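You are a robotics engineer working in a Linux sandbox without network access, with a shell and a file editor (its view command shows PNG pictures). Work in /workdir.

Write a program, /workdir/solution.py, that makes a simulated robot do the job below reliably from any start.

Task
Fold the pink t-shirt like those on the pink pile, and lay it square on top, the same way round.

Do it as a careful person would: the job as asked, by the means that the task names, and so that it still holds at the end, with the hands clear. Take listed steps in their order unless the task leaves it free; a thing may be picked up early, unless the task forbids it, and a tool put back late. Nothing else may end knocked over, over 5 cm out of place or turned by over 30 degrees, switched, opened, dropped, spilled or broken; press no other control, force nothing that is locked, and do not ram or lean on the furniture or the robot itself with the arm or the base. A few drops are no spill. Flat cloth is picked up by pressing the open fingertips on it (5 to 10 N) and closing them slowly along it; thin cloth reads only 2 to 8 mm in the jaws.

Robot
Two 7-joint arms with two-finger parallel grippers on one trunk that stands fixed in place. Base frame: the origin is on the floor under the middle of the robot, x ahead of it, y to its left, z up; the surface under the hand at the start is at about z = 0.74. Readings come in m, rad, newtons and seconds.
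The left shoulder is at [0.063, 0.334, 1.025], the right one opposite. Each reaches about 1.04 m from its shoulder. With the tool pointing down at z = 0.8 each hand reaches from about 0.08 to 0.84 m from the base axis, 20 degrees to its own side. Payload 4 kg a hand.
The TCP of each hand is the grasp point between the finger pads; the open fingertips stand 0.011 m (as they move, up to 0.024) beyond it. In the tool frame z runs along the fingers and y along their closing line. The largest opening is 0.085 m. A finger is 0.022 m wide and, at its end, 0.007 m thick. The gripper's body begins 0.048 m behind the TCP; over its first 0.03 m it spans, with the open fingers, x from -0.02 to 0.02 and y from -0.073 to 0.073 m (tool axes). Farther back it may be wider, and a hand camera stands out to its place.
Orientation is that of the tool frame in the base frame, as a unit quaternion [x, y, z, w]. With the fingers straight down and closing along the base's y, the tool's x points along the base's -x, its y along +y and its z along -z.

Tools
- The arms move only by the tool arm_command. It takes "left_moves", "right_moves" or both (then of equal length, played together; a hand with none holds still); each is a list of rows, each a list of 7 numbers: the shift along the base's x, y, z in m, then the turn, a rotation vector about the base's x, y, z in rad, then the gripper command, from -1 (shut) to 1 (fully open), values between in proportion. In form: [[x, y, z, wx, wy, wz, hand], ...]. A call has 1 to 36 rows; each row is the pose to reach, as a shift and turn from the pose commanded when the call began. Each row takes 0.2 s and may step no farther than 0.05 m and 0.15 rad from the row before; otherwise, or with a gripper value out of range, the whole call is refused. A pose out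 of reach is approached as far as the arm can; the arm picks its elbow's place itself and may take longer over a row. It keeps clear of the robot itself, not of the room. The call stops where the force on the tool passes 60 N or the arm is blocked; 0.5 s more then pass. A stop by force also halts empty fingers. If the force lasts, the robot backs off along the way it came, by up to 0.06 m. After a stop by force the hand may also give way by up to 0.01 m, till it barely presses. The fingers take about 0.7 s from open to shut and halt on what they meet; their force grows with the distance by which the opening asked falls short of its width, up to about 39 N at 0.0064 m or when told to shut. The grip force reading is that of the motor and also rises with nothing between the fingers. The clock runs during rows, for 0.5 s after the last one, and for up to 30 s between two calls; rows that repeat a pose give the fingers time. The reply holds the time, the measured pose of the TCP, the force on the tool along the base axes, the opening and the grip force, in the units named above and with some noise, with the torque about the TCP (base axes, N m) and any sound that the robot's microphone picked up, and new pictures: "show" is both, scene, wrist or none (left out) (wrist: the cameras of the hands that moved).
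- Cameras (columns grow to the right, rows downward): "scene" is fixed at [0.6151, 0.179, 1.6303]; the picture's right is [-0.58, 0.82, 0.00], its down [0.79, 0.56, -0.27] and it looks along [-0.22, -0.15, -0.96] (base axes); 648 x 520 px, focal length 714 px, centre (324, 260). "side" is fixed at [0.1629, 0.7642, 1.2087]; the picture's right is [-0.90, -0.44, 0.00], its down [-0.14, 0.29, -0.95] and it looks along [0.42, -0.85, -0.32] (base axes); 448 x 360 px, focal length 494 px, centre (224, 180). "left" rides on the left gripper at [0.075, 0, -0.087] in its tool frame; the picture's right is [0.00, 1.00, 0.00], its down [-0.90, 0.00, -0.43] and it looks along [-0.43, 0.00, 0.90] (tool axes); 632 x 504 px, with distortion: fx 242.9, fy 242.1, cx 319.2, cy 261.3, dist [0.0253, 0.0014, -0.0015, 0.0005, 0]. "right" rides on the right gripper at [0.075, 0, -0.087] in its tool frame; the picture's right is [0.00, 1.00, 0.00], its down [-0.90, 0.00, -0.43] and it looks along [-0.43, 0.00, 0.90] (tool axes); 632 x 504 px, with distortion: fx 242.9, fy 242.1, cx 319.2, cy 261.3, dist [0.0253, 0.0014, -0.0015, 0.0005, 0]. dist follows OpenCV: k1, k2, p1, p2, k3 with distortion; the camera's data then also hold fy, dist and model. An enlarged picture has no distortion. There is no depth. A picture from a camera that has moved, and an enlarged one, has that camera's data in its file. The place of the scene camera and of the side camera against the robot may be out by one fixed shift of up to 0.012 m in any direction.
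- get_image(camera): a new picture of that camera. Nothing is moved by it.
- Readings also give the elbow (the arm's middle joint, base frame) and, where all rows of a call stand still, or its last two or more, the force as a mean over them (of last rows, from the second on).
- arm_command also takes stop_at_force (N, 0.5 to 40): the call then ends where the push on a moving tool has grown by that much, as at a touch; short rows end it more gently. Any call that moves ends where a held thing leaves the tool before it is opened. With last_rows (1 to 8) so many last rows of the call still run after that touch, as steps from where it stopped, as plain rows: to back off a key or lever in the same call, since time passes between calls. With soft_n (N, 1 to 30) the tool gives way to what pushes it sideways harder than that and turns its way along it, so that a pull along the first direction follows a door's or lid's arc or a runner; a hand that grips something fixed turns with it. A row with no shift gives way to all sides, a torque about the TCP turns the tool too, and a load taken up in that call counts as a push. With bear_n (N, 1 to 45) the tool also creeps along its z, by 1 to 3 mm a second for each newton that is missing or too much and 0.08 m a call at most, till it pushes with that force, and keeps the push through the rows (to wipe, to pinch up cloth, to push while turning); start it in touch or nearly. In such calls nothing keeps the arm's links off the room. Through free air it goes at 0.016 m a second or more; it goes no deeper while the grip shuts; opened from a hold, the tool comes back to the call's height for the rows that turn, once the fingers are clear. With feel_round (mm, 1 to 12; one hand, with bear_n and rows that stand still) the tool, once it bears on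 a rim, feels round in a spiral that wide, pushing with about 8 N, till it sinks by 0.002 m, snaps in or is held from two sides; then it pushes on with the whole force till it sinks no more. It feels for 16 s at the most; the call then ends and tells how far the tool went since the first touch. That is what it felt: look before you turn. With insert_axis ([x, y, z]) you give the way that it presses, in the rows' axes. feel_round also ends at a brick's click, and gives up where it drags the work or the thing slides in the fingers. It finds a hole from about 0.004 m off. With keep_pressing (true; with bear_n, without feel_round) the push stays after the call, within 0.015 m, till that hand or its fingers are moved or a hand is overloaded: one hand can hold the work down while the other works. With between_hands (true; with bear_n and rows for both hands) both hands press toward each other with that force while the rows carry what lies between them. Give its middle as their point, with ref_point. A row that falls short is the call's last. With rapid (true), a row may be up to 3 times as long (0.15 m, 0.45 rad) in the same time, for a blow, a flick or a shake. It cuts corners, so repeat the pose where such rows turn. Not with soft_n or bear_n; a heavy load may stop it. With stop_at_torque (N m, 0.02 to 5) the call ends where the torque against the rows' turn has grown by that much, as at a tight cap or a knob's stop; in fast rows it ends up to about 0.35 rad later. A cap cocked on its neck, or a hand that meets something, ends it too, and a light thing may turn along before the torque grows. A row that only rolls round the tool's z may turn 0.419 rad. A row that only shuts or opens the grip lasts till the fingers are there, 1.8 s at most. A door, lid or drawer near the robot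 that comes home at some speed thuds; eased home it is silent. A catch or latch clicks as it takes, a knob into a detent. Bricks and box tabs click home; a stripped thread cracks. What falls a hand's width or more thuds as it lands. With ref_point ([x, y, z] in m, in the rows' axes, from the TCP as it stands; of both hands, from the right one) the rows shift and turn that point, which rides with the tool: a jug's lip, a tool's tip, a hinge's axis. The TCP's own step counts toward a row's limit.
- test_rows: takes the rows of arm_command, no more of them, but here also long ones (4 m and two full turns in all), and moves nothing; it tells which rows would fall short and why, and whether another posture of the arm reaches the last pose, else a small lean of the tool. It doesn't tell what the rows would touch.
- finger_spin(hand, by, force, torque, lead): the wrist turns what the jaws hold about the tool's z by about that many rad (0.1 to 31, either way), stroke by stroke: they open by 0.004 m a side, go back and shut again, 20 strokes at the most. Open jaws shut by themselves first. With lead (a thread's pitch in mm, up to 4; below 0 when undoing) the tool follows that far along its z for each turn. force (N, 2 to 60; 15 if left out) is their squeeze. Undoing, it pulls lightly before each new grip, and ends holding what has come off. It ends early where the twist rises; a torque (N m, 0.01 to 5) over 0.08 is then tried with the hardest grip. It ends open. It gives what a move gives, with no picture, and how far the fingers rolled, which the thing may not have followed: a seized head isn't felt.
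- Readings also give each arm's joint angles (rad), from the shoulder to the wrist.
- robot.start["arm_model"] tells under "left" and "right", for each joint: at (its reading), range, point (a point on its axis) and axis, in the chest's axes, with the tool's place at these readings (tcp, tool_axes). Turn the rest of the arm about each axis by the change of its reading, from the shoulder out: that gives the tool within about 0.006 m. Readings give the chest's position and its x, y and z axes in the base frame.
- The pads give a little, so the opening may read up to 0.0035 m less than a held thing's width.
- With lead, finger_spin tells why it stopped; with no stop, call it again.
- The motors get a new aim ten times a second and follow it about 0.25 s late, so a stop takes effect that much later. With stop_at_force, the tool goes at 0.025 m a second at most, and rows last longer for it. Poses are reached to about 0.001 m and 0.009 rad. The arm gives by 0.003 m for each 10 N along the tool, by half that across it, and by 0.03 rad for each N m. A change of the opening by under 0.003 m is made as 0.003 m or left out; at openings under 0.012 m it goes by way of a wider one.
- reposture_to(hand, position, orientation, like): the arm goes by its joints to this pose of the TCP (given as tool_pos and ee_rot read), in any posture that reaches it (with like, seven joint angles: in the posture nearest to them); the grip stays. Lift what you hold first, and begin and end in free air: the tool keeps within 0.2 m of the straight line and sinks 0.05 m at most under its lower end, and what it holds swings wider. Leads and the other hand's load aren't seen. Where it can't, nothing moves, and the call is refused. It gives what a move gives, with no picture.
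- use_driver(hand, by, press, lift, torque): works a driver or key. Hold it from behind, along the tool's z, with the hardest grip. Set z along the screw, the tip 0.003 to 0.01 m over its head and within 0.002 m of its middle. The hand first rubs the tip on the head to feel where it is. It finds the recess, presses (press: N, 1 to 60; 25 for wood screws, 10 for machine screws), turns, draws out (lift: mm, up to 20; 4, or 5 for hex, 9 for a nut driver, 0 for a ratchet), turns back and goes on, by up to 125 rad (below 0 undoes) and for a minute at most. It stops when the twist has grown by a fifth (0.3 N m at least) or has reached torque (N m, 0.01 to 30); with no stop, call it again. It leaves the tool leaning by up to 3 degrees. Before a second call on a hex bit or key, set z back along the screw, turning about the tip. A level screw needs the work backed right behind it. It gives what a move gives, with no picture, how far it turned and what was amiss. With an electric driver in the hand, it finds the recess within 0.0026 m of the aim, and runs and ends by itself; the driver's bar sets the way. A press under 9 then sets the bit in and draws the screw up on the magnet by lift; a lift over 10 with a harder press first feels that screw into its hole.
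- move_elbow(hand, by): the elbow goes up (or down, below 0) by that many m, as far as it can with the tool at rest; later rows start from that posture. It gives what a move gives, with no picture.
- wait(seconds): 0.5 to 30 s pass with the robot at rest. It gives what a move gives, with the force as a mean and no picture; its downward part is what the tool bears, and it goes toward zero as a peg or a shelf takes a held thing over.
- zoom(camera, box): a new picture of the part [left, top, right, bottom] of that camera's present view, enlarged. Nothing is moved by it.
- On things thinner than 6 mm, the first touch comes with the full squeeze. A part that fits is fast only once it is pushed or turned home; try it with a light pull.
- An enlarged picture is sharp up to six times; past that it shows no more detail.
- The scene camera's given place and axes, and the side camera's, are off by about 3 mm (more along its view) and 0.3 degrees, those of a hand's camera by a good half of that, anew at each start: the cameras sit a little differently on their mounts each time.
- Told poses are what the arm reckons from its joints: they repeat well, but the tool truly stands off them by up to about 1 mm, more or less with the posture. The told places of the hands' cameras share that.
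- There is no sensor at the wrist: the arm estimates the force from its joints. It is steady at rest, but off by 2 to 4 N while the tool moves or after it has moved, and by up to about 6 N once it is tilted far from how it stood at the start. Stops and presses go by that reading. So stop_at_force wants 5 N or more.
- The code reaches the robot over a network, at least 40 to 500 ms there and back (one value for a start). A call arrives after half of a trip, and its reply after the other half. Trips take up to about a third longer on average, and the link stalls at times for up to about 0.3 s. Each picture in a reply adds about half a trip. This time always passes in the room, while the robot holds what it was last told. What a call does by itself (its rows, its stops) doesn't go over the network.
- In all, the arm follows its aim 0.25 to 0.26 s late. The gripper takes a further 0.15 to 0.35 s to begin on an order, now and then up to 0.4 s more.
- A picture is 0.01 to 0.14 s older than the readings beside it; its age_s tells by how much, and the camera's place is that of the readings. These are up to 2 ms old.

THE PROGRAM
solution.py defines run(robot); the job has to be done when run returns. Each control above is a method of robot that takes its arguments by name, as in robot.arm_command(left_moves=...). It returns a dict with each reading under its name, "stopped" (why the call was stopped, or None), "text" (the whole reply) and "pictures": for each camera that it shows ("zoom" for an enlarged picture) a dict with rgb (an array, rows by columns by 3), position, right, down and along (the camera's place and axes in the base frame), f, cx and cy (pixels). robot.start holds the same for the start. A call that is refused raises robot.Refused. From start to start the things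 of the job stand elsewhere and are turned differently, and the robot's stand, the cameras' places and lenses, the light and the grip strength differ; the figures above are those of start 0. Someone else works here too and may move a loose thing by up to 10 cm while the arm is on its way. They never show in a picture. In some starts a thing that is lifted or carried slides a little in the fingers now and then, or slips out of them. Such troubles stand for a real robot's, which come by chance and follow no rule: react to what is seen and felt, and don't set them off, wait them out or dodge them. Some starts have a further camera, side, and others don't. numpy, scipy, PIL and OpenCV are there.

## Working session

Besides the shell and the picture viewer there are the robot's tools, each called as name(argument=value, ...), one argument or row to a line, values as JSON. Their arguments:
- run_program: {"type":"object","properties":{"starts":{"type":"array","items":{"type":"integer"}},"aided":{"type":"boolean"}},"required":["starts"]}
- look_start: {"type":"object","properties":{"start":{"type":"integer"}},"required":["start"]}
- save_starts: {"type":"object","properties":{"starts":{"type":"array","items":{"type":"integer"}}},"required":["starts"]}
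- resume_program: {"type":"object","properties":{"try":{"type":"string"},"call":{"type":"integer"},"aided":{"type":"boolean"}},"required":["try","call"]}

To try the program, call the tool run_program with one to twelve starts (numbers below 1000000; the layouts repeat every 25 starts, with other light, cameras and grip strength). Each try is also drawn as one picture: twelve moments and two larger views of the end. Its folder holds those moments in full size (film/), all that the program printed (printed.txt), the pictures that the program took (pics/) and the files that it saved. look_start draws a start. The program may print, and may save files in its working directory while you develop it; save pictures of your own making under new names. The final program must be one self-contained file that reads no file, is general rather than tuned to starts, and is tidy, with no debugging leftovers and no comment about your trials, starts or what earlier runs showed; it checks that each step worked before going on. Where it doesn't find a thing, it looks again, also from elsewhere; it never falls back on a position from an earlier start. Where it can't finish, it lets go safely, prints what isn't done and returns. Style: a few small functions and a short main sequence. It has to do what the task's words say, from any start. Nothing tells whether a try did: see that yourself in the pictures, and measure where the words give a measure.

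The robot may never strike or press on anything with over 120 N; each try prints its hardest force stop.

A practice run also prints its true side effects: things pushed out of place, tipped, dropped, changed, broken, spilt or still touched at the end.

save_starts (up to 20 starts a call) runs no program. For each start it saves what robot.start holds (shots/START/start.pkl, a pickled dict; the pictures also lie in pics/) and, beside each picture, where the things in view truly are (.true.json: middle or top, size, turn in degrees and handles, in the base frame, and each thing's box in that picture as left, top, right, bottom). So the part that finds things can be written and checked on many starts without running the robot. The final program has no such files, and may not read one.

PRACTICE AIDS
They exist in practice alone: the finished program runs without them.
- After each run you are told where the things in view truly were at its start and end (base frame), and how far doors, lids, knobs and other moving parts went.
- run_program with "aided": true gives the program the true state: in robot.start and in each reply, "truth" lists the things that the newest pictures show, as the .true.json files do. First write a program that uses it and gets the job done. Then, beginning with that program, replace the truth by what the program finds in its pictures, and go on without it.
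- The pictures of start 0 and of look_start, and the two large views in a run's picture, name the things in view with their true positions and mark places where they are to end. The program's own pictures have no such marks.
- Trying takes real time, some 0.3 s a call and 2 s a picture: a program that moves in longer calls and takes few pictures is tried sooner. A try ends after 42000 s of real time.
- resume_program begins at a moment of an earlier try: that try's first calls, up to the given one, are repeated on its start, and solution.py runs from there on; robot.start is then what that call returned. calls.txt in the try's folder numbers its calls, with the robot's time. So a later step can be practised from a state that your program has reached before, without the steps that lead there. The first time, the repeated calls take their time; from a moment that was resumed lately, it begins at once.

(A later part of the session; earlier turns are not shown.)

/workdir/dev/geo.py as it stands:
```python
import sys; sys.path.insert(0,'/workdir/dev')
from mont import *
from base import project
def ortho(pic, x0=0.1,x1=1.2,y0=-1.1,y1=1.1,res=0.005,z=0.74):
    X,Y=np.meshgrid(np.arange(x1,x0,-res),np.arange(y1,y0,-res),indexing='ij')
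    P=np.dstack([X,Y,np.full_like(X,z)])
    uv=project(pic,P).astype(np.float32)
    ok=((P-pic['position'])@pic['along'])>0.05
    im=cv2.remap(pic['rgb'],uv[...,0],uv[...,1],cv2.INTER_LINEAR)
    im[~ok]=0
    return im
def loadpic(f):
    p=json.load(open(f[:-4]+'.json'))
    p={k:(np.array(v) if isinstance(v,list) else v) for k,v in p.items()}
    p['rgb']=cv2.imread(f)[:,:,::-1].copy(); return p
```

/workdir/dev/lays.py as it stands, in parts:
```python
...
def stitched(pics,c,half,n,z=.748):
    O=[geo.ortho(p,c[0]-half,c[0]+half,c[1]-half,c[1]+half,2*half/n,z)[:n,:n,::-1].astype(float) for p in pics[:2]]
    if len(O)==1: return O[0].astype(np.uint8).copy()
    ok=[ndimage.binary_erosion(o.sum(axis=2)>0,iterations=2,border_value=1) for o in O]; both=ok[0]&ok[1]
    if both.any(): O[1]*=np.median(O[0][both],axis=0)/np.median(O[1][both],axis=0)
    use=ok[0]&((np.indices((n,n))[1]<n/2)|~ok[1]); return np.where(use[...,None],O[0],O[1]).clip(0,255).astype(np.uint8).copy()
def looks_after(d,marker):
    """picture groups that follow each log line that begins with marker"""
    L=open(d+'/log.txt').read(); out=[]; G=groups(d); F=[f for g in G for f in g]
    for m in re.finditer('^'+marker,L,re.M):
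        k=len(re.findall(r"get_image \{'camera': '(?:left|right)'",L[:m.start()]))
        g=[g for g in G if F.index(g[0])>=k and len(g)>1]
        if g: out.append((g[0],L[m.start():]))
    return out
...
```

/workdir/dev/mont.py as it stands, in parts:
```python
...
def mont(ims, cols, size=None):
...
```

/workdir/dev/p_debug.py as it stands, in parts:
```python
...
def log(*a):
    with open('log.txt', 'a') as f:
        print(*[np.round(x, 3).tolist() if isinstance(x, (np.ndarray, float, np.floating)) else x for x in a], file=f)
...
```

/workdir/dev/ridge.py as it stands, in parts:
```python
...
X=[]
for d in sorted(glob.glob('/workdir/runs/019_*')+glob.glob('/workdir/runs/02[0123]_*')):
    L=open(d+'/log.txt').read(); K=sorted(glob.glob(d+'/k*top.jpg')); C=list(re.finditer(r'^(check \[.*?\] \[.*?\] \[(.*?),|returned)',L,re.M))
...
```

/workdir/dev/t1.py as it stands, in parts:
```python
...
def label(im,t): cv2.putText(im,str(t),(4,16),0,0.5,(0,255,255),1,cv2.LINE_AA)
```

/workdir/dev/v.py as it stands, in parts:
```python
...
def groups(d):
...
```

View /workdir/tmp/a.png

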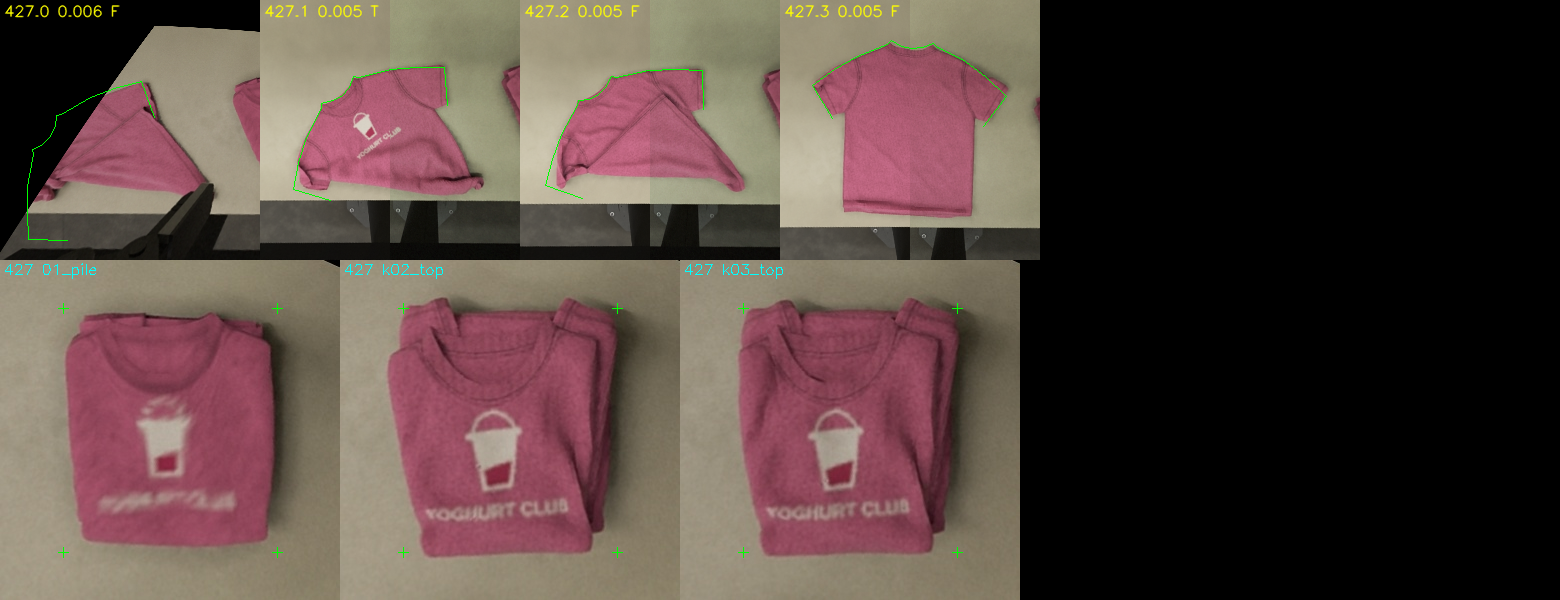

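```bash
cd /workdir && grep -E '^(side|frame|packet|swing)' runs/025_start427/log.txt | cut -c1-140; python3 - <<'E'
import glob,re,numpy as np
R=[]
for d in sorted(glob.glob('runs/02[0-5]_*')):
    L=open(d+'/log.txt').read()
    for m in re.finditer(r'^swing (\S+) (\(.*?\)|\S+).*\n((?:(?!check|setback).*\n)*)check (\[.*?\]) (\[.*?\]) (\[.*?\])',L,re.M):
        lo,hi,c=(eval(m.group(i)) for i in (4,5,6)); horn=c[1]+(.046 if d[5:8]>='024' else 0)
        p0=eval(re.findall(r'^packet \[.*?\] (\[.*?\])',L[:m.start()],re.M)[-1]); p1=eval(re.findall(r'^packet \[.*?\] (\[.*?\])',m.group(3),re.M)[0])
        R.append((round(hi[1]-horn,3),d[5:],m.group(1),m.group(2),p0[1],p1[1],round(hi[1]-lo[1],3),round(horn-lo[1],3),m.group(3).count('again')))
R.sort(reverse=True); print(len(R),[r[0] for r in R]); print(*R[:12],sep='\n')
E
cd dev; cat > pk2.py <<'E'
from lays import *
ims=[]
for d in sys.argv[1:]:
    d='/workdir/runs/'+d; L=open(d+'/log.txt').read(); G=groups(d); F=[f for g in G for f in g]
    for m in re.finditer(r'^(?:packet|frame \[.*?\] \S+) (\[.*?\])',L,re.M):
        k=len(re.findall(r"get_image \{'camera': '(?:left|right)'",L[:m.start()])); g=[g for g in G if F.index(g[0])<k][-1]
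        im=stitched([loadpic(f) for f in g],np.array(eval(m.group(1)))[:2],.17 if L[m.start()]=='p' else .28,380,.755); label(im,d[-12:]); ims.append(im)
cv2.imwrite('/workdir/tmp/a.png',mont(ims,4))
E
python3 pk2.py 025_start427 023_start452 024_start427
```

```text
side 1 [[0.275, -0.112], [0.261, -0.137], [0.125, -0.479], [0.197, -0.454], [0.195, -0.409]]
frame [0.85, 0.094, -0.054] 0.006 [0.606, 0.187, -0.005] [0.362, 0.493] -0.003
side -1 [[-0.263, -0.129], [-0.248, -0.154], [-0.125, -0.48], [-0.155, -0.455], [-0.16, -0.41]]
frame [0.844, 0.091, 0.009] 0.007 [0.603, 0.094, -0.014] [0.197, 0.495] 0.004
packet [0.772, 0.093, -3.142] [0.2, 0.266] 0.906
swing -1.3 (0.06, 0.1) 3.74
packet [0.586, 0.095, 1.798] [0.196, 0.271] 0.892
70 [0.028, 0.026, 0.022, 0.019, 0.013, 0.013, 0.012, 0.012, 0.011, 0.01, 0.005, 0.004, 0.004, 0.004, 0.003, 0.002, 0.002, 0.002, 0.002, 0.002, 0.001, 0.001, 0.001, 0.001, 0.001, 0.0, 0.0, 0.0, 0.0, 0.0, 0.0, -0.001, -0.001, -0.001, -0.001, -0.001, -0.002, -0.002, -0.002, -0.002, -0.004, -0.004, -0.004, -0.004, -0.005, -0.005, -0.005, -0.005, -0.005, -0.005, -0.006, -0.006, -0.006, -0.006, -0.007, -0.007, -0.008, -0.008, -0.008, -0.008, -0.008, -0.009, -0.009, -0.009, -0.009, -0.01, -0.01, -0.01, -0.011, -0.012]
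(0.028, '021_start12', '1.9', '0.12', 0.252, 0.247, 0.266, 0.238, 0)
(0.026, '025_start427', '-1.3', '(0.06, 0.1)', 0.266, 0.271, 0.257, 0.231, 1)
(0.022, '021_start2', '-1.3', '0.06', 0.254, 0.254, 0.258, 0.236, 1)
(0.019, '020_start309', '-1.3', '0.12', 0.251, 0.249, 0.249, 0.23, 0)
(0.013, '024_start424', '-1.3', '(0.06, 0.1)', 0.25, 0.248, 0.258, 0.245, 0)
(0.013, '023_start452', '-1.3', '(0.03, 0.09)', 0.257, 0.252, 0.254, 0.241, 2)
(0.012, '023_start410', '1.9', '(0, 0.06)', 0.254, 0.252, 0.252, 0.24, 0)
(0.012, '021_start8', '1.6', '0.12', 0.248, 0.25, 0.249, 0.237, 0)
(0.011, '024_start427', '-1.3', '(0.06, 0.1)', 0.253, 0.257, 0.251, 0.24, 0)
(0.01, '021_start11', '1.6', '0.12', 0.256, 0.251, 0.25, 0.24, 0)
(0.005, '023_start449', '-1.3', '(0.06, 0.1)', 0.249, 0.251, 0.244, 0.239, 0)
(0.004, '023_start416', '-1.3', '(0.06, 0.1)', 0.257, 0.251, 0.247, 0.243, 0)
```

View /workdir/tmp/a.png

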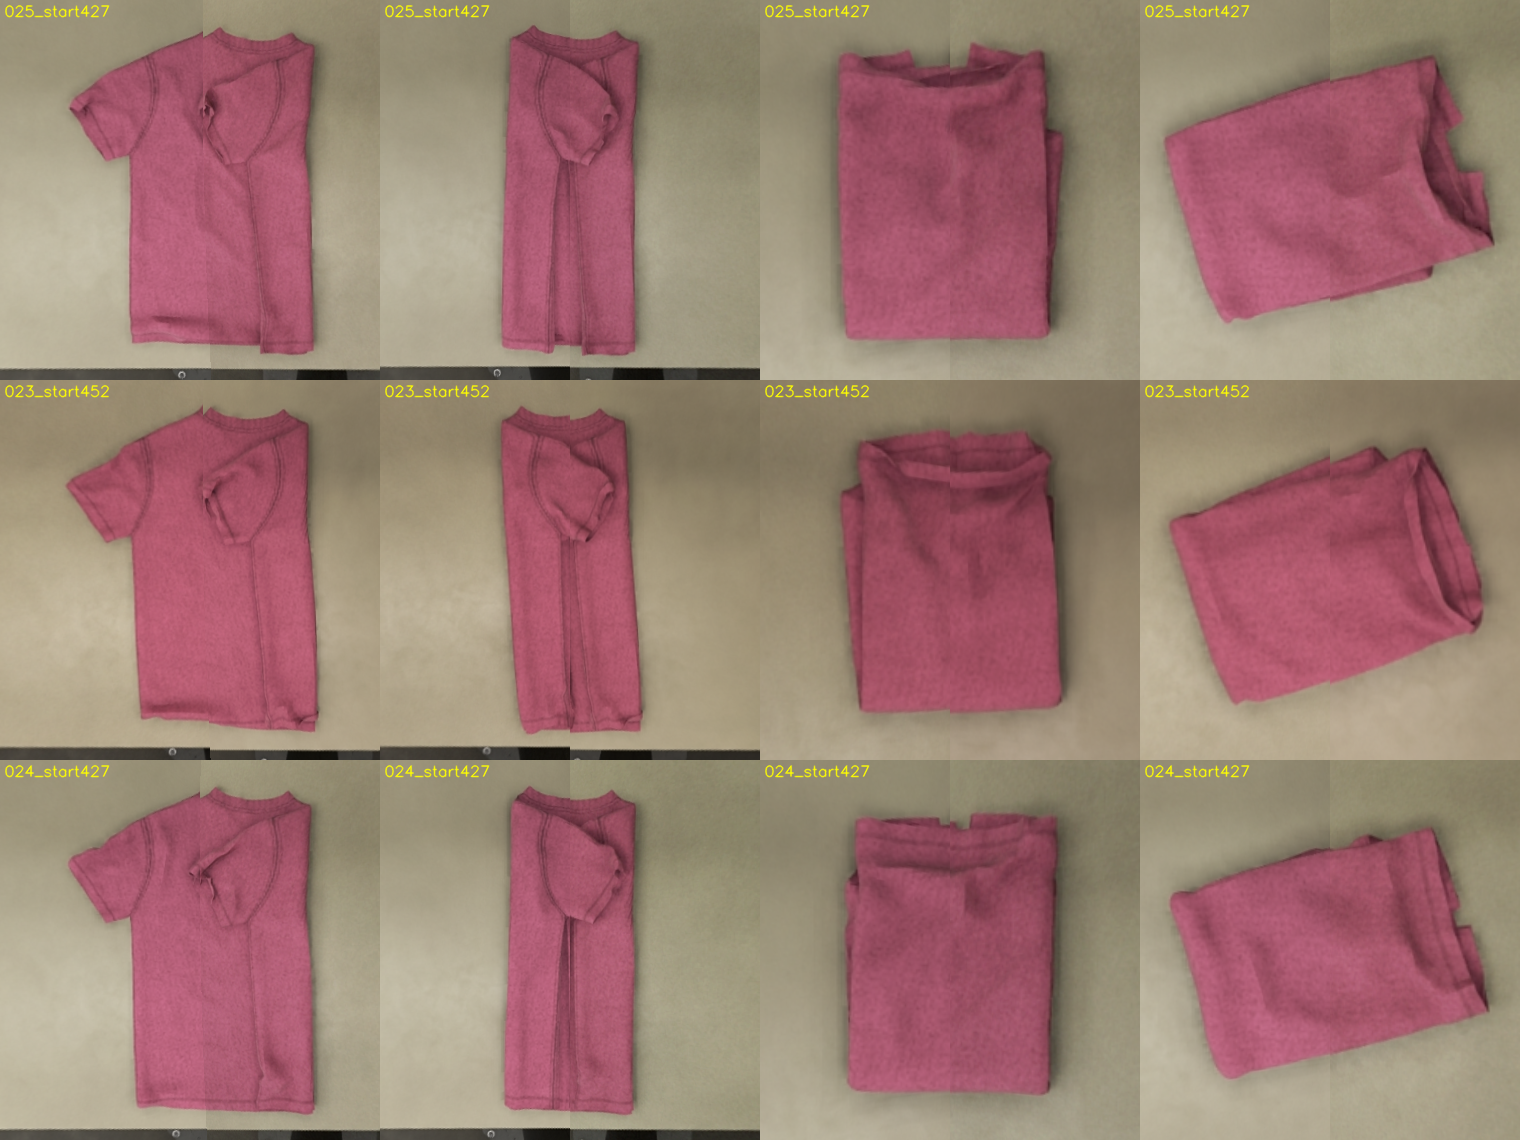

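```bash
cd /workdir && cat dev/final.sh && cat dev/mk.sh && wc -l dev/p_*.py && cat dev/p_task.py
```

```text
cd /workdir; cat dev/p_head.py dev/p_vision.py dev/p_motion.py dev/p_task.py | grep -vE '^\s*(log|keep|snap|next_variant)\(' > solution.py
cd /workdir; sh dev/build.sh; mkdir -p tmp/a tmp/b; rm -f tmp/a/log.txt tmp/b/log.txt
(cd tmp/a; python3 ../../dev/mock.py $1 > ../m1.txt 2>&1) & (cd tmp/b; python3 ../../dev/mock.py $2 > ../m2.txt 2>&1); wait; cat tmp/m1.txt tmp/m2.txt
   50 dev/p_debug.py
   88 dev/p_head.py
  338 dev/p_motion.py
  625 dev/p_task.py
    4 dev/p_var.py
   47 dev/p_var_faults.py
    4 dev/p_var_plain.py
  238 dev/p_vision.py
 1394 total

# ---------------------------------------------------------------- the job

OUTLINE, SHOULDERS, HEM = both_halves(PATTERN), both_halves(PATTERN[:8]), PATTERN[9] * [(1, 1), (-1, 1)]
COLLAR, SLEEVES = both_halves(np.vstack([PATTERN[:4], (0.08, -0.016)])), [(-0.21, -0.11), (0.21, -0.11)]
LENGTH = -PATTERN[-1, 1]
CREASE = {1: (0.087, 0.083), -1: (0.088, 0.077)}  # of each side, from the middle: at the shoulder and at the hem
TRAIL = 1.7     # the heading along which the hanging t-shirt is trailed
PULL = 0.12     # how far it is drawn back by its hem


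def views_of(target, height=0.36):
    """A view pose for each hand, on its own side of the target and with its camera toward the other."""
    for apart in np.arange(0.18, 0.5, 0.04):
        poses = {hand: view_pose(hand, target + (0, SIDE[hand] * apart), height, -SIDE[hand] * np.pi / 2)
                 for hand in HANDS}
        if gaps_between(*(arm_shape(hand, pose)[1] for hand, pose in poses.items()))[0, 0] > 0.06:
            break
    return poses


def nearer_hand(point):
    return min(HANDS, key=lambda hand: distance(hand, point))


def share(one, other):
    """Which hands take two points with the least stretch."""
    return min(EITHER_WAY, key=lambda hands: distance(hands[0], one) ** 4 + distance(hands[1], other) ** 4)


def strain(hand, point, easy=0.68):
    far = distance(hand, point)
    return 10 * (np.maximum(0, far - easy) ** 2 + np.maximum(0, 0.36 - far) ** 2)


def folding_cost(room, middles, frame):
    """For the flat t-shirt at each of these places: want of room, and strain at the points that it is folded by."""
    edge, cost = np.vstack([spaced(OUTLINE, 0.04)[0], (0, -LENGTH / 2)]), 0
    for weight, margin, laid in ((30, 0.035, edge), (10, 0.005, edge + (0, PULL))):
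        cost += weight * np.maximum(0, margin - lookup(room, middles[:, None] + placed(frame, laid)).min(axis=1))
    pairs = [[(0.25 * side, -0.16), (0.16 * side, -0.455)] for side in (-1, 1)]
    pairs += [[(-0.085, -0.03), (0.085, -0.03)], [(-0.15, -0.46), (0.15, -0.46)]]
    for one, other in placed(frame, pairs):
        cost += np.min([strain(a, middles + one) + strain(b, middles + other) for a, b in EITHER_WAY], axis=0)
    return cost


def folded_outline(sides):
    """The t-shirt's outline with these of its sides folded in."""
    halves = {side: PATTERN for side in (-1, 1)}
    for side in sides:
        shoulder, hem = np.add(CREASE[side], 0.003)
        crease = [(shoulder, np.interp(shoulder, *PATTERN[:7].T)), (hem, -LENGTH)]
        halves[side] = np.vstack([PATTERN[:4], crease, PATTERN[-1]])
    return np.vstack([halves[-1][::-1] * (-1, 1), halves[1]])


def folding_arc(grips, creases, way, arc, land, pitch, sweep=0.0):
    """Way points that take two grips over their creases, and their cost; sweep is how far they have yet to move in."""
    ways, cost = [], 0
    for part, height in ((0.15, 0.6), (0.5, 1), (0.8, 0.7), (1, 0)):
        options = {}
        for hand, crease in creases.items():
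            grip = grips[hand]
            free = (crease - grip[:2]) @ way - sweep
            z = TABLE + land + height * max(0, min(arc, 0.8 * free) - land)
            lean = grip[4:6] - way * (pitch + grip[4:6] @ way) * part
            options[hand] = hold_options(hand, [*(grip[:2] + (sweep + 2 * free) * part * way), z], grip[3], lean)
        poses, more = cheapest(options)
        ways, cost = ways + [poses], cost + more / 4
    return ways, cost


def swung(packet, turn, draw, part=1.0):
    """The frame of the folded t-shirt after a part of a swing about its side, with a draw outward and ahead."""
    pivot, drawn = placed(packet, np.array([(-0.1, 0), draw]) * (np.sign(turn), 1))
    middle = pivot + turned(packet[:2] - pivot, turn * part) + min(1, 2 * part) * (drawn - packet[:2])
    return np.array([*middle, packet[2] + turn * part])


class Job:
    """The arms, and what was last seen of the table, the pile (x, y, heading, top) and the t-shirt."""

    def __init__(self, robot):
        self.arms = Arms(robot)
        self.pile = self.home = self.motif = self.table = self.view = self.shirt = self.next_end = None
        self.on_pile = False

    # Looking

    def look_down(self, hand, target, height):
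        """One hand's picture of a target, with the other hand out of the way."""
        self.arms.go({hand: view_pose(hand, target, height), OTHER[hand]: rest_pose(OTHER[hand])})
        return self.arms.picture(hand)

    def survey(self, shift):
        """Find the table, the pile and the t-shirt."""
        pictures = []
        for x, y, height in ((0.5, 0.3, 0.48), (0.78, 0.35, 0.45)):
            pictures += self.arms.pictures({h: view_pose(h, np.array([x, y * SIDE[h] + shift]), height) for h in HANDS})
        if self.pile is None:
            self.table = find_table(pictures)
            self.measure_pile(pictures)
        self.make_out(pictures)
        self.piece_together([self.look_down('left', cells_of(self.shirt).mean(axis=0), 0.4)])

    def measure_pile(self, pictures):
        """Take the pile's height, frame and print from a close look and a picture from aside."""
        rough = find_folded(View(pictures, TABLE + 0.03))
        close, patch = self.look_down(nearer_hand(rough), rough[:2], 0.3), footprint(rough)
        aside = max(pictures, key=lambda p: from_above(p, TABLE)[1][patch].min()
                    * min(0.25, np.linalg.norm((p['position'] - close['position'])[:2])))
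        top = height_of_print([close, aside], rough)
        view = View([close], top)
        self.pile = np.array([*find_folded(view), top])
        self.motif = within(self.pile, cells_of(view.printed & footprint(self.pile)))
        self.motif[:, 0] -= self.motif[:, 0].mean()
        keep('pile', close, top, self.pile)
        log('pile', self.pile, 'table', cells_of(self.table).min(axis=0), cells_of(self.table).max(axis=0))

    def find_pile(self):
        """Look at the pile anew, if need be from elsewhere."""
        for shift, height in (((0, 0), 0.3), ((0.05, -0.05), 0.4), ((-0.05, 0.05), 0.4)):
            view = View([self.look_down(nearer_hand(self.pile), self.pile[:2] + shift, height)], self.pile[3])
            view.cloth &= footprint(self.pile, 0.12)
            with contextlib.suppress(Setback):
                self.pile[:3] = find_folded(view)
                log('pile', self.pile)
                return
        raise Setback('the pile is not in sight')

    def make_out(self, pictures, z=TABLE + 0.005):
        """Tell the t-shirt from the pile, which is looked for again if the pictures show table in its place."""
        top = View(pictures, self.pile[3])
        if area(footprint(self.pile, -0.015) & top.seen & ~top.cloth) > 0.002:
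            with contextlib.suppress(Setback):
                self.find_pile()
        self.view = View(pictures, z, self.pile)
        self.shirt = largest(self.view.cloth & (depth_in(self.table) > -0.08))
        if area(self.shirt) < 0.003:
            raise Setback('the t-shirt is not in sight')

    def piece_together(self, pictures, z=TABLE + 0.005):
        """Make out the t-shirt, with more pictures from elsewhere while part of it is out of sight."""
        for _ in range(3):
            self.make_out(pictures, z)
            cut = self.shirt & ndimage.binary_dilation(~self.view.seen, iterations=2) & ~footprint(self.pile, 0.08)
            if not cut.any():
                return
            pictures = pictures + self.arms.pictures(views_of(cells_of(largest(cut)).mean(axis=0)))

    def look(self, target, height=0.36, z=TABLE + 0.005):
        self.piece_together(self.arms.pictures(views_of(target, height)), z)

    def room(self):
        """For each cell, the distance to the table's edge or to the pile."""
        return depth_in(self.table & ~footprint(self.pile, 0.02))

    def middle_of_work(self):
        """The free place on the table that is most convenient for both hands."""
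        spots = np.array([(x, y) for x in np.arange(0.5, 0.7, 0.02) for y in np.arange(-0.4, 0.45, 0.02)])
        cramped = np.maximum(0, 0.25 - lookup(self.room(), spots))
        cramped += np.maximum(0, -lookup(depth_in(self.table), spots + (0, 0.4)))
        return spots[np.argmin(10 * cramped + np.linalg.norm(spots - (0.55, 0.05), axis=1))]

    # Spreading

    def hang_and_lay(self, ends, way, turn, hanging, drag, clear):
        """Lift the cloth till it hangs, turn it, and draw it down along a heading till the hands are at their ends."""
        now = np.mean([self.arms.pose[hand][:3] for hand in HANDS], axis=0)
        final = np.mean(list(ends.values()), axis=0)
        begin, top = final - heading(way) * (hanging + drag), TABLE + hanging + 0.03

        def at(middle, z, part=1.0):
            return self.arms.holding({hand: [*(middle + turned(end - final, turn * (part - 1))), z]
                                      for hand, end in ends.items()}, turn * part)

        lift = TABLE + hanging + clear - now[2]
        rising = [at(now[:2] + (begin - now[:2]) * part ** 2, now[2] + lift * min(1, 1.4 * part), part)
                  for part in (0.3, 0.65, 1)]
        laying = [at(begin + (final - begin) * part, TABLE + (top - TABLE) * height + 0.012)
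                  for part, height in ((0.25, 0.76), (0.6, 0.36), (0.9, 0.04), (1, 0))]
        self.arms.carry(*rising, speed=0.35, pause=5)
        self.arms.carry(*laying)
        self.arms.release()

    def trail(self, middle, turn):
        """Hang the t-shirt from the left hand, trail it over the table, and take its lowest point with the right."""
        arms, way, begin = self.arms, heading(TRAIL), middle + (0.05, -0.15)
        arms.carry({'left': shifted(arms.pose['left'], 0.1 * UP)},
                   arms.holding({'left': [*begin, TABLE + 0.55]}, turn), speed=0.4)
        arms.carry({**arms.holding({'left': [*(begin + 0.58 * way), TABLE + 0.13]}),
                    'right': view_pose('right', begin + 0.15 * way, 0.4)})
        strip = largest(View([arms.picture('right')], pile=self.pile).cloth)
        if area(strip) < 0.003:
            raise Setback('the end of the hanging t-shirt is not in sight')
        tip, out = end_toward(strip, begin - 10 * way)
        log('far end', tip, out)
        options = pinch_options('right', tip - 0.02 * heading(out), out)
        arms.pinch({'right': choose({'left': [(0, arms.pose['left'])], 'right': options})['right']}, -heading(out))

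    def lay_across(self, middle):
        """Draw the cloth out between both hands, short of taut, and lay it down toward the robot."""
        arms = self.arms
        line = (arms.pose['left'] - arms.pose['right'])[:3]
        gap = min(np.linalg.norm(line), 0.47)
        points = {h: [middle[0] + 0.1, middle[1] + SIDE[h] * gap / 2, TABLE + 0.3] for h in HANDS}
        arms.carry(raised(arms.pose, 0.06), arms.holding(points, wrap(np.pi / 2 - angle(line))), speed=0.35)
        if gap < 0.46:
            taut = not arms.move({h: shifted(arms.pose[h], (0, SIDE[h] * (0.47 - gap) / 2, 0)) for h in HANDS},
                                 speed=0.05, stop_at_force=6)
            gap = np.linalg.norm((arms.pose['left'] - arms.pose['right'])[:3]) - 0.03 * taut
        log('gap', gap)
        near, room = max(0.38, cells_of(self.table)[:, 0].min() + 0.06), self.room()
        track = np.array([(near + x, side * gap / 2) for x in (0, 0.1, 0.2, 0.3) for side in (-1, 1)])
        y = min(middle[1] + np.arange(-0.2, 0.3, 0.01),
                key=lambda y: 10 * max(0, 0.04 - lookup(room, track + (0, y)).min()) + abs(y - middle[1]))
        ends = {hand: np.array([near, y + SIDE[hand] * gap / 2]) for hand in HANDS}
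        self.hang_and_lay(ends, np.pi, 0, hanging=0.3, drag=0.08, clear=0.06)
        self.next_end = np.array([near - 0.06, y - gap / 2 - 0.06])

    def end_of_shirt(self, spot):
        """Where to take the end that points to a spot, or else the likeliest sleeve, and that end's heading."""
        free = self.shirt & (self.room() > 0.02)
        free = free if area(free) > 0.002 else self.shirt
        tip, way = sleeve_like(free) if spot is None else end_toward(free, spot)
        return tip - 0.016 * heading(way), way

    def shake_out(self, spot):
        """Lay the t-shirt down by one of its ends and the end farthest from that, which is always a corner."""
        arms, middle = self.arms, self.middle_of_work()
        tip, way = self.end_of_shirt(spot)
        if distance('left', tip) > 0.88:
            log('fetch', tip, way)
            self.fetch(tip, way)
            self.look(middle)
            tip, way = self.end_of_shirt(self.next_end)
        turn = np.clip(wrap(TRAIL + 1.05 - way), -1, 1)
        log('middle', middle, 'tip', tip, way, turn)
        arms.go({'right': rest_pose('right')})
        arms.pinch(choose({'left': pinch_options('left', tip, way + np.pi / 2, then=turn)}), -heading(way))
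        self.trail(middle, turn)
        self.lay_across(middle)
        self.look(middle)

    def plan_flat(self, points, spots, hanging):
        """The frame in which to lay the t-shirt, with room and all in reach, and the hands for its two points."""
        room, plans = self.room(), []
        middles = np.array([(x, y) for x in np.arange(0.42, 0.73, 0.01) for y in np.arange(-0.4, 0.45, 0.02)])
        for way in np.radians(np.arange(-30, 31, 10)):
            frame = np.array([*(heading(way) * LENGTH / 2), way])
            ends = placed(frame, spots + (0, PULL))
            for hands in EITHER_WAY:
                cost = folding_cost(room, middles, frame)
                for one, other in (ends, points):
                    cost += 2 * max(0, abs(wrap(angle(one - other) - SIDE[hands[0]] * np.pi / 2)) - 1.2)
                for hand, point, end in zip(hands, points, ends):
                    begins = middles + end - heading(way) * (hanging + 0.05)
                    cost += strain(hand, point) + strain(hand, middles + end) + strain(hand, begins, 0.8)
                    cost += 5 * np.maximum(0, 0.36 - begins[:, 0]) + 20 * np.maximum(0, distance(hand, begins) - 0.97)
                plans.append((cost.min(), frame + (*middles[np.argmin(cost)], 0), hands))
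        log('plan', *least(plans))
        return least(plans)[1:]

    def hang_by_shoulders(self, frame):
        """Hang the t-shirt by its shoulders and lay it on its front, a little beyond the frame that is returned."""
        grip = PATTERN[5] - (0.005, -0.003)
< truncated lines 281-353 >
...leeve on to the back, by the cuff and the hem's corner."""
        out, along = direction(frame, (side, 0)), heading(frame[2])
        cuff = farthest(self.shirt, placed(frame, (side * 0.25, -0.16)), out, 0.13)
        sleeve = edge_near(self.shirt, cuff - 0.025 * along, out)
        hem = edge_near(self.shirt, placed(frame, (side * 0.125, -LENGTH)), -along)
        corner, flank = (edge_near(self.shirt, hem + 0.04 * out + up * along, out) for up in (0.025, 0.07))
        log('side', side, within(frame, [cuff, sleeve, hem, corner, flank]))
        creases = placed(frame, (side * CREASE[side][0], 0)), flank - (HEM[0, 0] - CREASE[side][1]) * out
        self.fold([sleeve - 0.005 * out, corner - 0.003 * out], creases, -out, arc=0.11, land=0.018, pitch=0.9)

    def fold_sides(self, frame):
        """Fold both sides in, the second no nearer the collar than is due; returns the t-shirt's new frame."""
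        collar = 0
        for folded in ((1,), (1, -1)):
            self.fold_side(np.array([*placed(frame, (min(0, collar), 0)), frame[2]]), folded[-1])
            self.look(placed(frame, (0, -LENGTH / 2)))
            frame, error = fit_outline(self.shirt, folded_outline(folded), 0.02, frame)
            collar = max(-0.015, within(frame, fit_outline(self.shirt, COLLAR, 0.02, frame)[0][:2])[0])
            log('frame', frame, error, *box_around(self.shirt, frame[2]), collar)
            if error > 0.012:
                raise Setback('a side of the t-shirt did not fold in')
        return frame

    def fold_half(self, frame):
        """Fold the hem up to the collar; returns the packet that this makes."""
        along = heading(frame[2])
        flanks = [edge_near(self.shirt, placed(frame, (side * hem, 0.04 - LENGTH)), direction(frame, (side, 0)))
                  for side, (_, hem) in CREASE.items()]
        middle = np.mean(flanks, axis=0) - 0.04 * along
        points = [edge_near(self.shirt, middle + 0.062 * direction(frame, (side, 0)), -along) + 0.008 * along
                  for side in (-1, 1)]
        self.fold(points, placed(frame, [(0, 0.016 - LENGTH / 2)] * 2), along, arc=0.15, land=0.028, pitch=0.5)
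        return self.find_packet(placed(frame, (0, -LENGTH / 4)), frame[2] + np.pi)

    def find_packet(self, near, way):
        """The frame of the folded t-shirt, headed for its fold, and the two spots in it to take it by there."""
        self.look(near, 0.33, TABLE + 0.015)
        packet, size = box_around(self.shirt, way)
        log('packet', packet, size, area(self.shirt) / size.prod())
        if np.abs(size - FOLDED - (0, 0.01)).max() > 0.04:
            raise Setback('the folded t-shirt is not of the size of those on the pile')
        across, along = within(packet, cells_of(self.shirt)).T
        end = across[along > size[1] / 2 - 0.04]
        return packet, np.array([(at, along[np.abs(across - at) < 0.025].max() - 0.008)
                                 for at in (end.min() + 0.013, end.max() - 0.013)])

    # Stacking

    def plan_stack(self, packet, spots):
        """The grips on the fold by which to hang the packet, the turn that it then needs, and their cost."""
        turn = wrap(self.pile[2] - packet[2])
        grips, cost = cheapest({
            h: pinch_options(h, point, packet[2], then=turn + azimuth(h, point) - azimuth(h, self.pile), askew=6)
            for h, point in zip(HANDS, placed(packet, spots))})
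        return grips, turn, cost

    def way_to_pile(self, grips, packet, turn, stages):
        """For each stage and pitch, poses and their cost.

        The packet is lifted at stage -1, hangs at 0, is behind the pile at 1 and lies on it at 2.
        """
        spots = {hand: within(packet, grip[:2]) * (1, 0) for hand, grip in grips.items()}
        level, hanging = self.pile[3] + 0.03, FOLDED[1] - 0.01
        fold = np.mean([grip[:2] for grip in grips.values()], axis=0)
        begin, end = (placed(self.pile, (0, 0.017 - FOLDED[1] / 2 + along)) for along in (hanging + 0.025, 0))
        track = np.c_[fold, fold - 0.08 * heading(packet[2]), begin, end]
        heights = TABLE + 0.08, *(level + hanging * np.array([0.91, 1, 1, 0.74, 0.35, 0.06, 0]))
        for stage, pitch in stages:
            frame = np.array([*(np.interp(stage, (-1, 0, 1, 2), axis) for axis in track),
                              packet[2] + turn * np.clip(stage, 0, 1)])
            z = np.interp(stage, (-1, 0, 0.25, 1, 1.25, 1.6, 1.9, 2), heights)
            toe = np.interp(stage, (-1, 0, 1.25, 1.9), (0.125, 0.25, 0.25, 0))
            points = {hand: np.array([*placed(frame, spot), z]) for hand, spot in spots.items()}
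            yield untwisted(grips, points, frame[2] - packet[2], heading(frame[2]), pitch, toe)

    def plan_swing(self, packet, spots):
        """The turn, the draw and the grips of the swing after which the packet is easiest to stack."""
        room, plans, hands = self.room(), [], HANDS[::-1]
        for turn in (-1.9, -1.6, -1.3, 1.3, 1.6, 1.9):
            grips, gripping = cheapest({h: pinch_options(h, point, packet[2], then=turn, askew=3)
                                        for h, point in zip(hands, placed(packet, spots))})
            for draw in ((0, 0), (0, 0.06), (0, 0.12), (0.03, 0.09), (0.06, 0.1)):
                end = swung(packet, turn, draw)
                cramped = 30 * max(0, 0.03 - lookup(room, placed(end, rectangle(FOLDED))).min())
                _, reaching = cheapest({h: hold_options(h, [*point, TABLE + 0.02], grips[h][3] + turn)
                                        for h, point in zip(hands, placed(end, spots))})
                later, rest, stacking = self.plan_stack(end, spots)
                stacking += sum(cost for _, cost in self.way_to_pile(later, end, rest, ((0, 0), (1, 0), (2, 0.3))))
                plans.append((gripping + np.dot(draw, (12, 1)) + cramped + reaching + stacking, turn, draw, grips))
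        log('swing', *least(plans)[1:3], least(plans)[0])
        return least(plans)[1:]

    def swing_round(self, packet, spots):
        """Drag the packet by its fold through the first part of the turn that it needs; returns it as it then lies."""
        arms = self.arms
        turn, draw, grips = self.plan_swing(packet, spots)
        arms.pinch(grips, -heading(packet[2]), sweep=True)
        held = {hand: within(packet, arms.pose[hand][:2]) for hand in HANDS}

        def at(part, z):
            frame = swung(packet, turn, draw, part)
            return arms.holding({h: [*placed(frame, held[h]), TABLE + z] for h in HANDS}, turn * part)

        arms.carry(*map(at, (0.08, 0.25, 0.5, 0.75, 0.92, 1), (0.025, 0.03, 0.03, 0.03, 0.025, 0.015)), speed=0.15)
        arms.release()
        return self.find_packet(swung(packet, turn, draw)[:2], packet[2] + turn)

    def stack(self, packet, spots):
        """Hang the packet by its fold and lay it on the pile, hem down."""
        arms = self.arms
        self.find_pile()
        grips, turn, _ = self.plan_stack(packet, spots)
        arms.pinch(grips, -heading(packet[2]), sweep=True, thickness=0.0038)
        grips = dict(arms.pose)
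        log('stack', turn)
        log('grip', *[arms.reply[h + '_grip_width'] for h in HANDS], *[arms.pose[h][3:6] for h in HANDS])

        def carry(*stages, **options):
            ways = [poses for poses, _ in self.way_to_pile(grips, packet, turn, stages)]
            arms.carry(*ways, **options)
            return not arms.short_of(ways[-1], 0.01)

        carry((-1, 0), *((stage, 0.5 * stage) for stage in (0, 0.25, 0.5, 0.75, 1)), speed=0.2, pause=2)
        arms.lift_elbows(HANDS)
        self.on_pile = True
        if not carry(*((stage, 0.4) for stage in (1.25, 1.6, 1.9, 2)), speed=0.15):
            arms.lift_elbows(HANDS)
            carry((2, 0), speed=0.15)
        arms.release()

    def top_of_pile(self):
        """The cells of the pile with what lies on it, and those of the print."""
        picture = self.look_down(nearer_hand(self.pile), self.pile[:2], 0.33)
        view = View([picture], self.pile[3] + 0.02)
        keep('top', picture, self.pile[3] + 0.02, self.pile)
        cloth = largest(view.cloth & footprint(self.pile, 0.1))
        if area(cloth) < 0.03:
            raise Setback('the pile is not in sight')
        return cloth, view.printed & cloth

    def tuck_in(self, spot):
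        """Scoop up cloth that hangs over a side of the pile and push it in with the shut fingers."""
        def at(across, z):
            point = placed(self.pile, (np.sign(spot[0]) * across, min(spot[1], 0.09)))
            return choose({'right': hold_options('right', [*point, self.pile[3] + z], self.pile[2])})

        log('tuck', spot)
        outside = abs(spot[0]) + 0.027
        self.arms.go({'left': rest_pose('left'), **at(outside, 0.09)})
        self.arms.move(at(outside, -0.004), at(0.12, -0.004), at(0.117, 0.012), at(0.093, 0.012), at(0.127, 0.014),
                       at(0.137, 0.09), speed=0.08)

    def square_up(self):
        """See that the t-shirt lies within the pile's edges with its collar in the middle; tuck in what sticks out."""
        for tucks_left in (2, 1, 0):
            cloth, printed = self.top_of_pile()
            if printed.sum() < len(self.motif) / 2:
                raise Setback('the front of the t-shirt does not show on the pile')
            collar = within(self.pile, placed(fit_print(printed, self.motif, self.pile[2]), (0, 0.07)))
            edge = within(self.pile, contour(cloth))
            spot, beyond = bulge(edge)
            log('check', edge.min(axis=0), edge.max(axis=0), collar, area(cloth), spot, beyond)
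            if abs(collar[0]) > 0.02:
                raise Setback('the collar is not in the middle')
            if beyond < 0.01 or not tucks_left:
                break
            self.tuck_in(spot)
        if beyond > 0.015 or np.any(np.ptp(edge, axis=0) > FOLDED + 0.025) or np.any(np.abs(edge) > FOLDED / 2 + 0.025):
            raise Setback('the t-shirt sticks out over the pile')

    # Sliding a pile that only one hand reaches

    def push_pile(self, by):
        """Slide the pile by a shift that runs roughly across it, with the spread fingers of the right hand."""
        arms, way, length = self.arms, unit(by), np.linalg.norm(by)
        side = np.sign(within(self.pile, self.pile[:2] - by)[0])
        inward = direction(self.pile, (-side, 0))

        def at(travel, z=TABLE + 0.004):
            point = self.pile[:2] + way * (travel - (FOLDED[0] / 2 + 0.005) / (way @ inward))
            return choose({'right': push_options('right', [*point, z], inward, 0.35 if side < 0 else 0.1)})

        log('push', by)
        arms.go({'left': rest_pose('left'), **at(-0.04, TABLE + 0.14)})
        if not arms.move(at(-0.04)) or not arms.move(at(length / 2), at(length), at(length - 0.035), speed=0.1):
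            raise Setback('the pile would not slide')
        arms.move(at(length - 0.045, TABLE + 0.14))
        self.pile[:2] += by

    def pushable(self, goal, most):
        """The direction from the pile to a goal, kept within an angle of straight across it."""
        way = angle(goal - self.pile[:2])
        askew = wrap(way - self.pile[2] - np.pi / 2, np.pi)
        return heading(way - askew + np.clip(askew, -most, most))

    def bring_pile(self):
        """Slide the pile into the left hand's reach, if it is not."""
        way, corner = self.pushable((0.52, -0.3), 0.28), placed(self.pile, (-0.08, 0.15))
        if distance('left', corner) > 1:
            by = next((by for by in np.arange(0, 0.4, 0.01) if distance('left', corner + by * way) < 0.96), 0.4)
            self.find_pile()
            self.home = self.pile[:2].copy() if self.home is None else self.home
            self.push_pile(by * way)
            self.find_pile()

    def return_pile(self):
        """Slide the pile back to where it stood."""
        for _ in range(0 if self.home is None else 3):
            way = self.pushable(self.home, 0.38)
            by = (self.home - self.pile[:2]) @ way
            if by < 0.015:
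                break
            self.push_pile(by * way)
            frame = fit_outline(self.top_of_pile()[0], rectangle(FOLDED), 0.02)[0]
            self.pile[:3] = *frame[:2], self.pile[2] + wrap(frame[2] - self.pile[2], np.pi / 2)
            log('returned', self.pile[:2] - self.home)
        self.home = None

    # Recovering

    def put_down(self):
        """Trail whatever the hands hold on to the free part of the table, and take them clear."""
        arms = self.arms
        full = [hand for hand in HANDS if arms.holds(hand)]
        for hand in HANDS:
            if hand not in full:
                arms.release([hand])
                with contextlib.suppress(Setback):
                    arms.go({hand: rest_pose(hand)})
        if full:
            now, middle = np.mean([arms.pose[hand][:2] for hand in full], axis=0), self.middle_of_work()
            arms.move(*(arms.holding({hand: [*(arms.pose[hand][:2] + spot - now), TABLE + z] for hand in full})
                        for spot, z in ((now, 0.4), (middle + (0.08, -0.1), 0.4), (middle + (-0.05, 0.15), 0.04))))
            self.on_pile, self.next_end = False, arms.pose[full[0]][:2] + (-0.04, 0.08)
            arms.release(full)

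    def fetch(self, point, way, z=TABLE):
        """Take the t-shirt by any point to the free part of the table."""
        hand = nearer_hand(point)
        self.arms.go({OTHER[hand]: rest_pose(OTHER[hand])})
        self.arms.pinch(choose({hand: pinch_options(hand, point, way + np.pi / 2, z)}), -heading(way))
        self.put_down()

    def clear_pile(self):
        """Take a badly laid t-shirt off the pile."""
        if self.on_pile:
            self.on_pile = False
            with contextlib.suppress(Setback):
                self.fetch(placed(self.pile, (-0.07, 0.07)), self.pile[2] + 0.8, self.pile[3] + 0.015)


def attempt(job, shift):
    job.clear_pile()
    job.return_pile()
    job.survey(shift)
    frame = job.spread()
    frame = job.fold_sides(frame)
    packet, spots = job.fold_half(frame)
    job.bring_pile()
    packet, spots = job.swing_round(packet, spots)
    job.stack(packet, spots)
    job.square_up()
    next_variant()


def trouble_in(robot, step, *arguments):
    """Runs a step; returns what went wrong in it, if anything."""
    try:
        return step(*arguments)
    except (Setback, robot.Refused) as setback:
        print('Setback:', setback)
        log('setback', setback)
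        return setback


def run(robot):
    job = Job(robot)
    for shift in (0, 0.1, -0.1) * 3:
        trouble = trouble_in(robot, attempt, job, shift)
        trouble_in(robot, job.put_down)
        if not trouble or job.arms.reply['clock'] > 1300:
            break
    if job.home is not None:
        trouble = trouble_in(robot, job.return_pile) or trouble
        trouble_in(robot, job.put_down)
    print(f'Not done: {trouble}.' if trouble else 'The t-shirt lies folded on the pile.')
```

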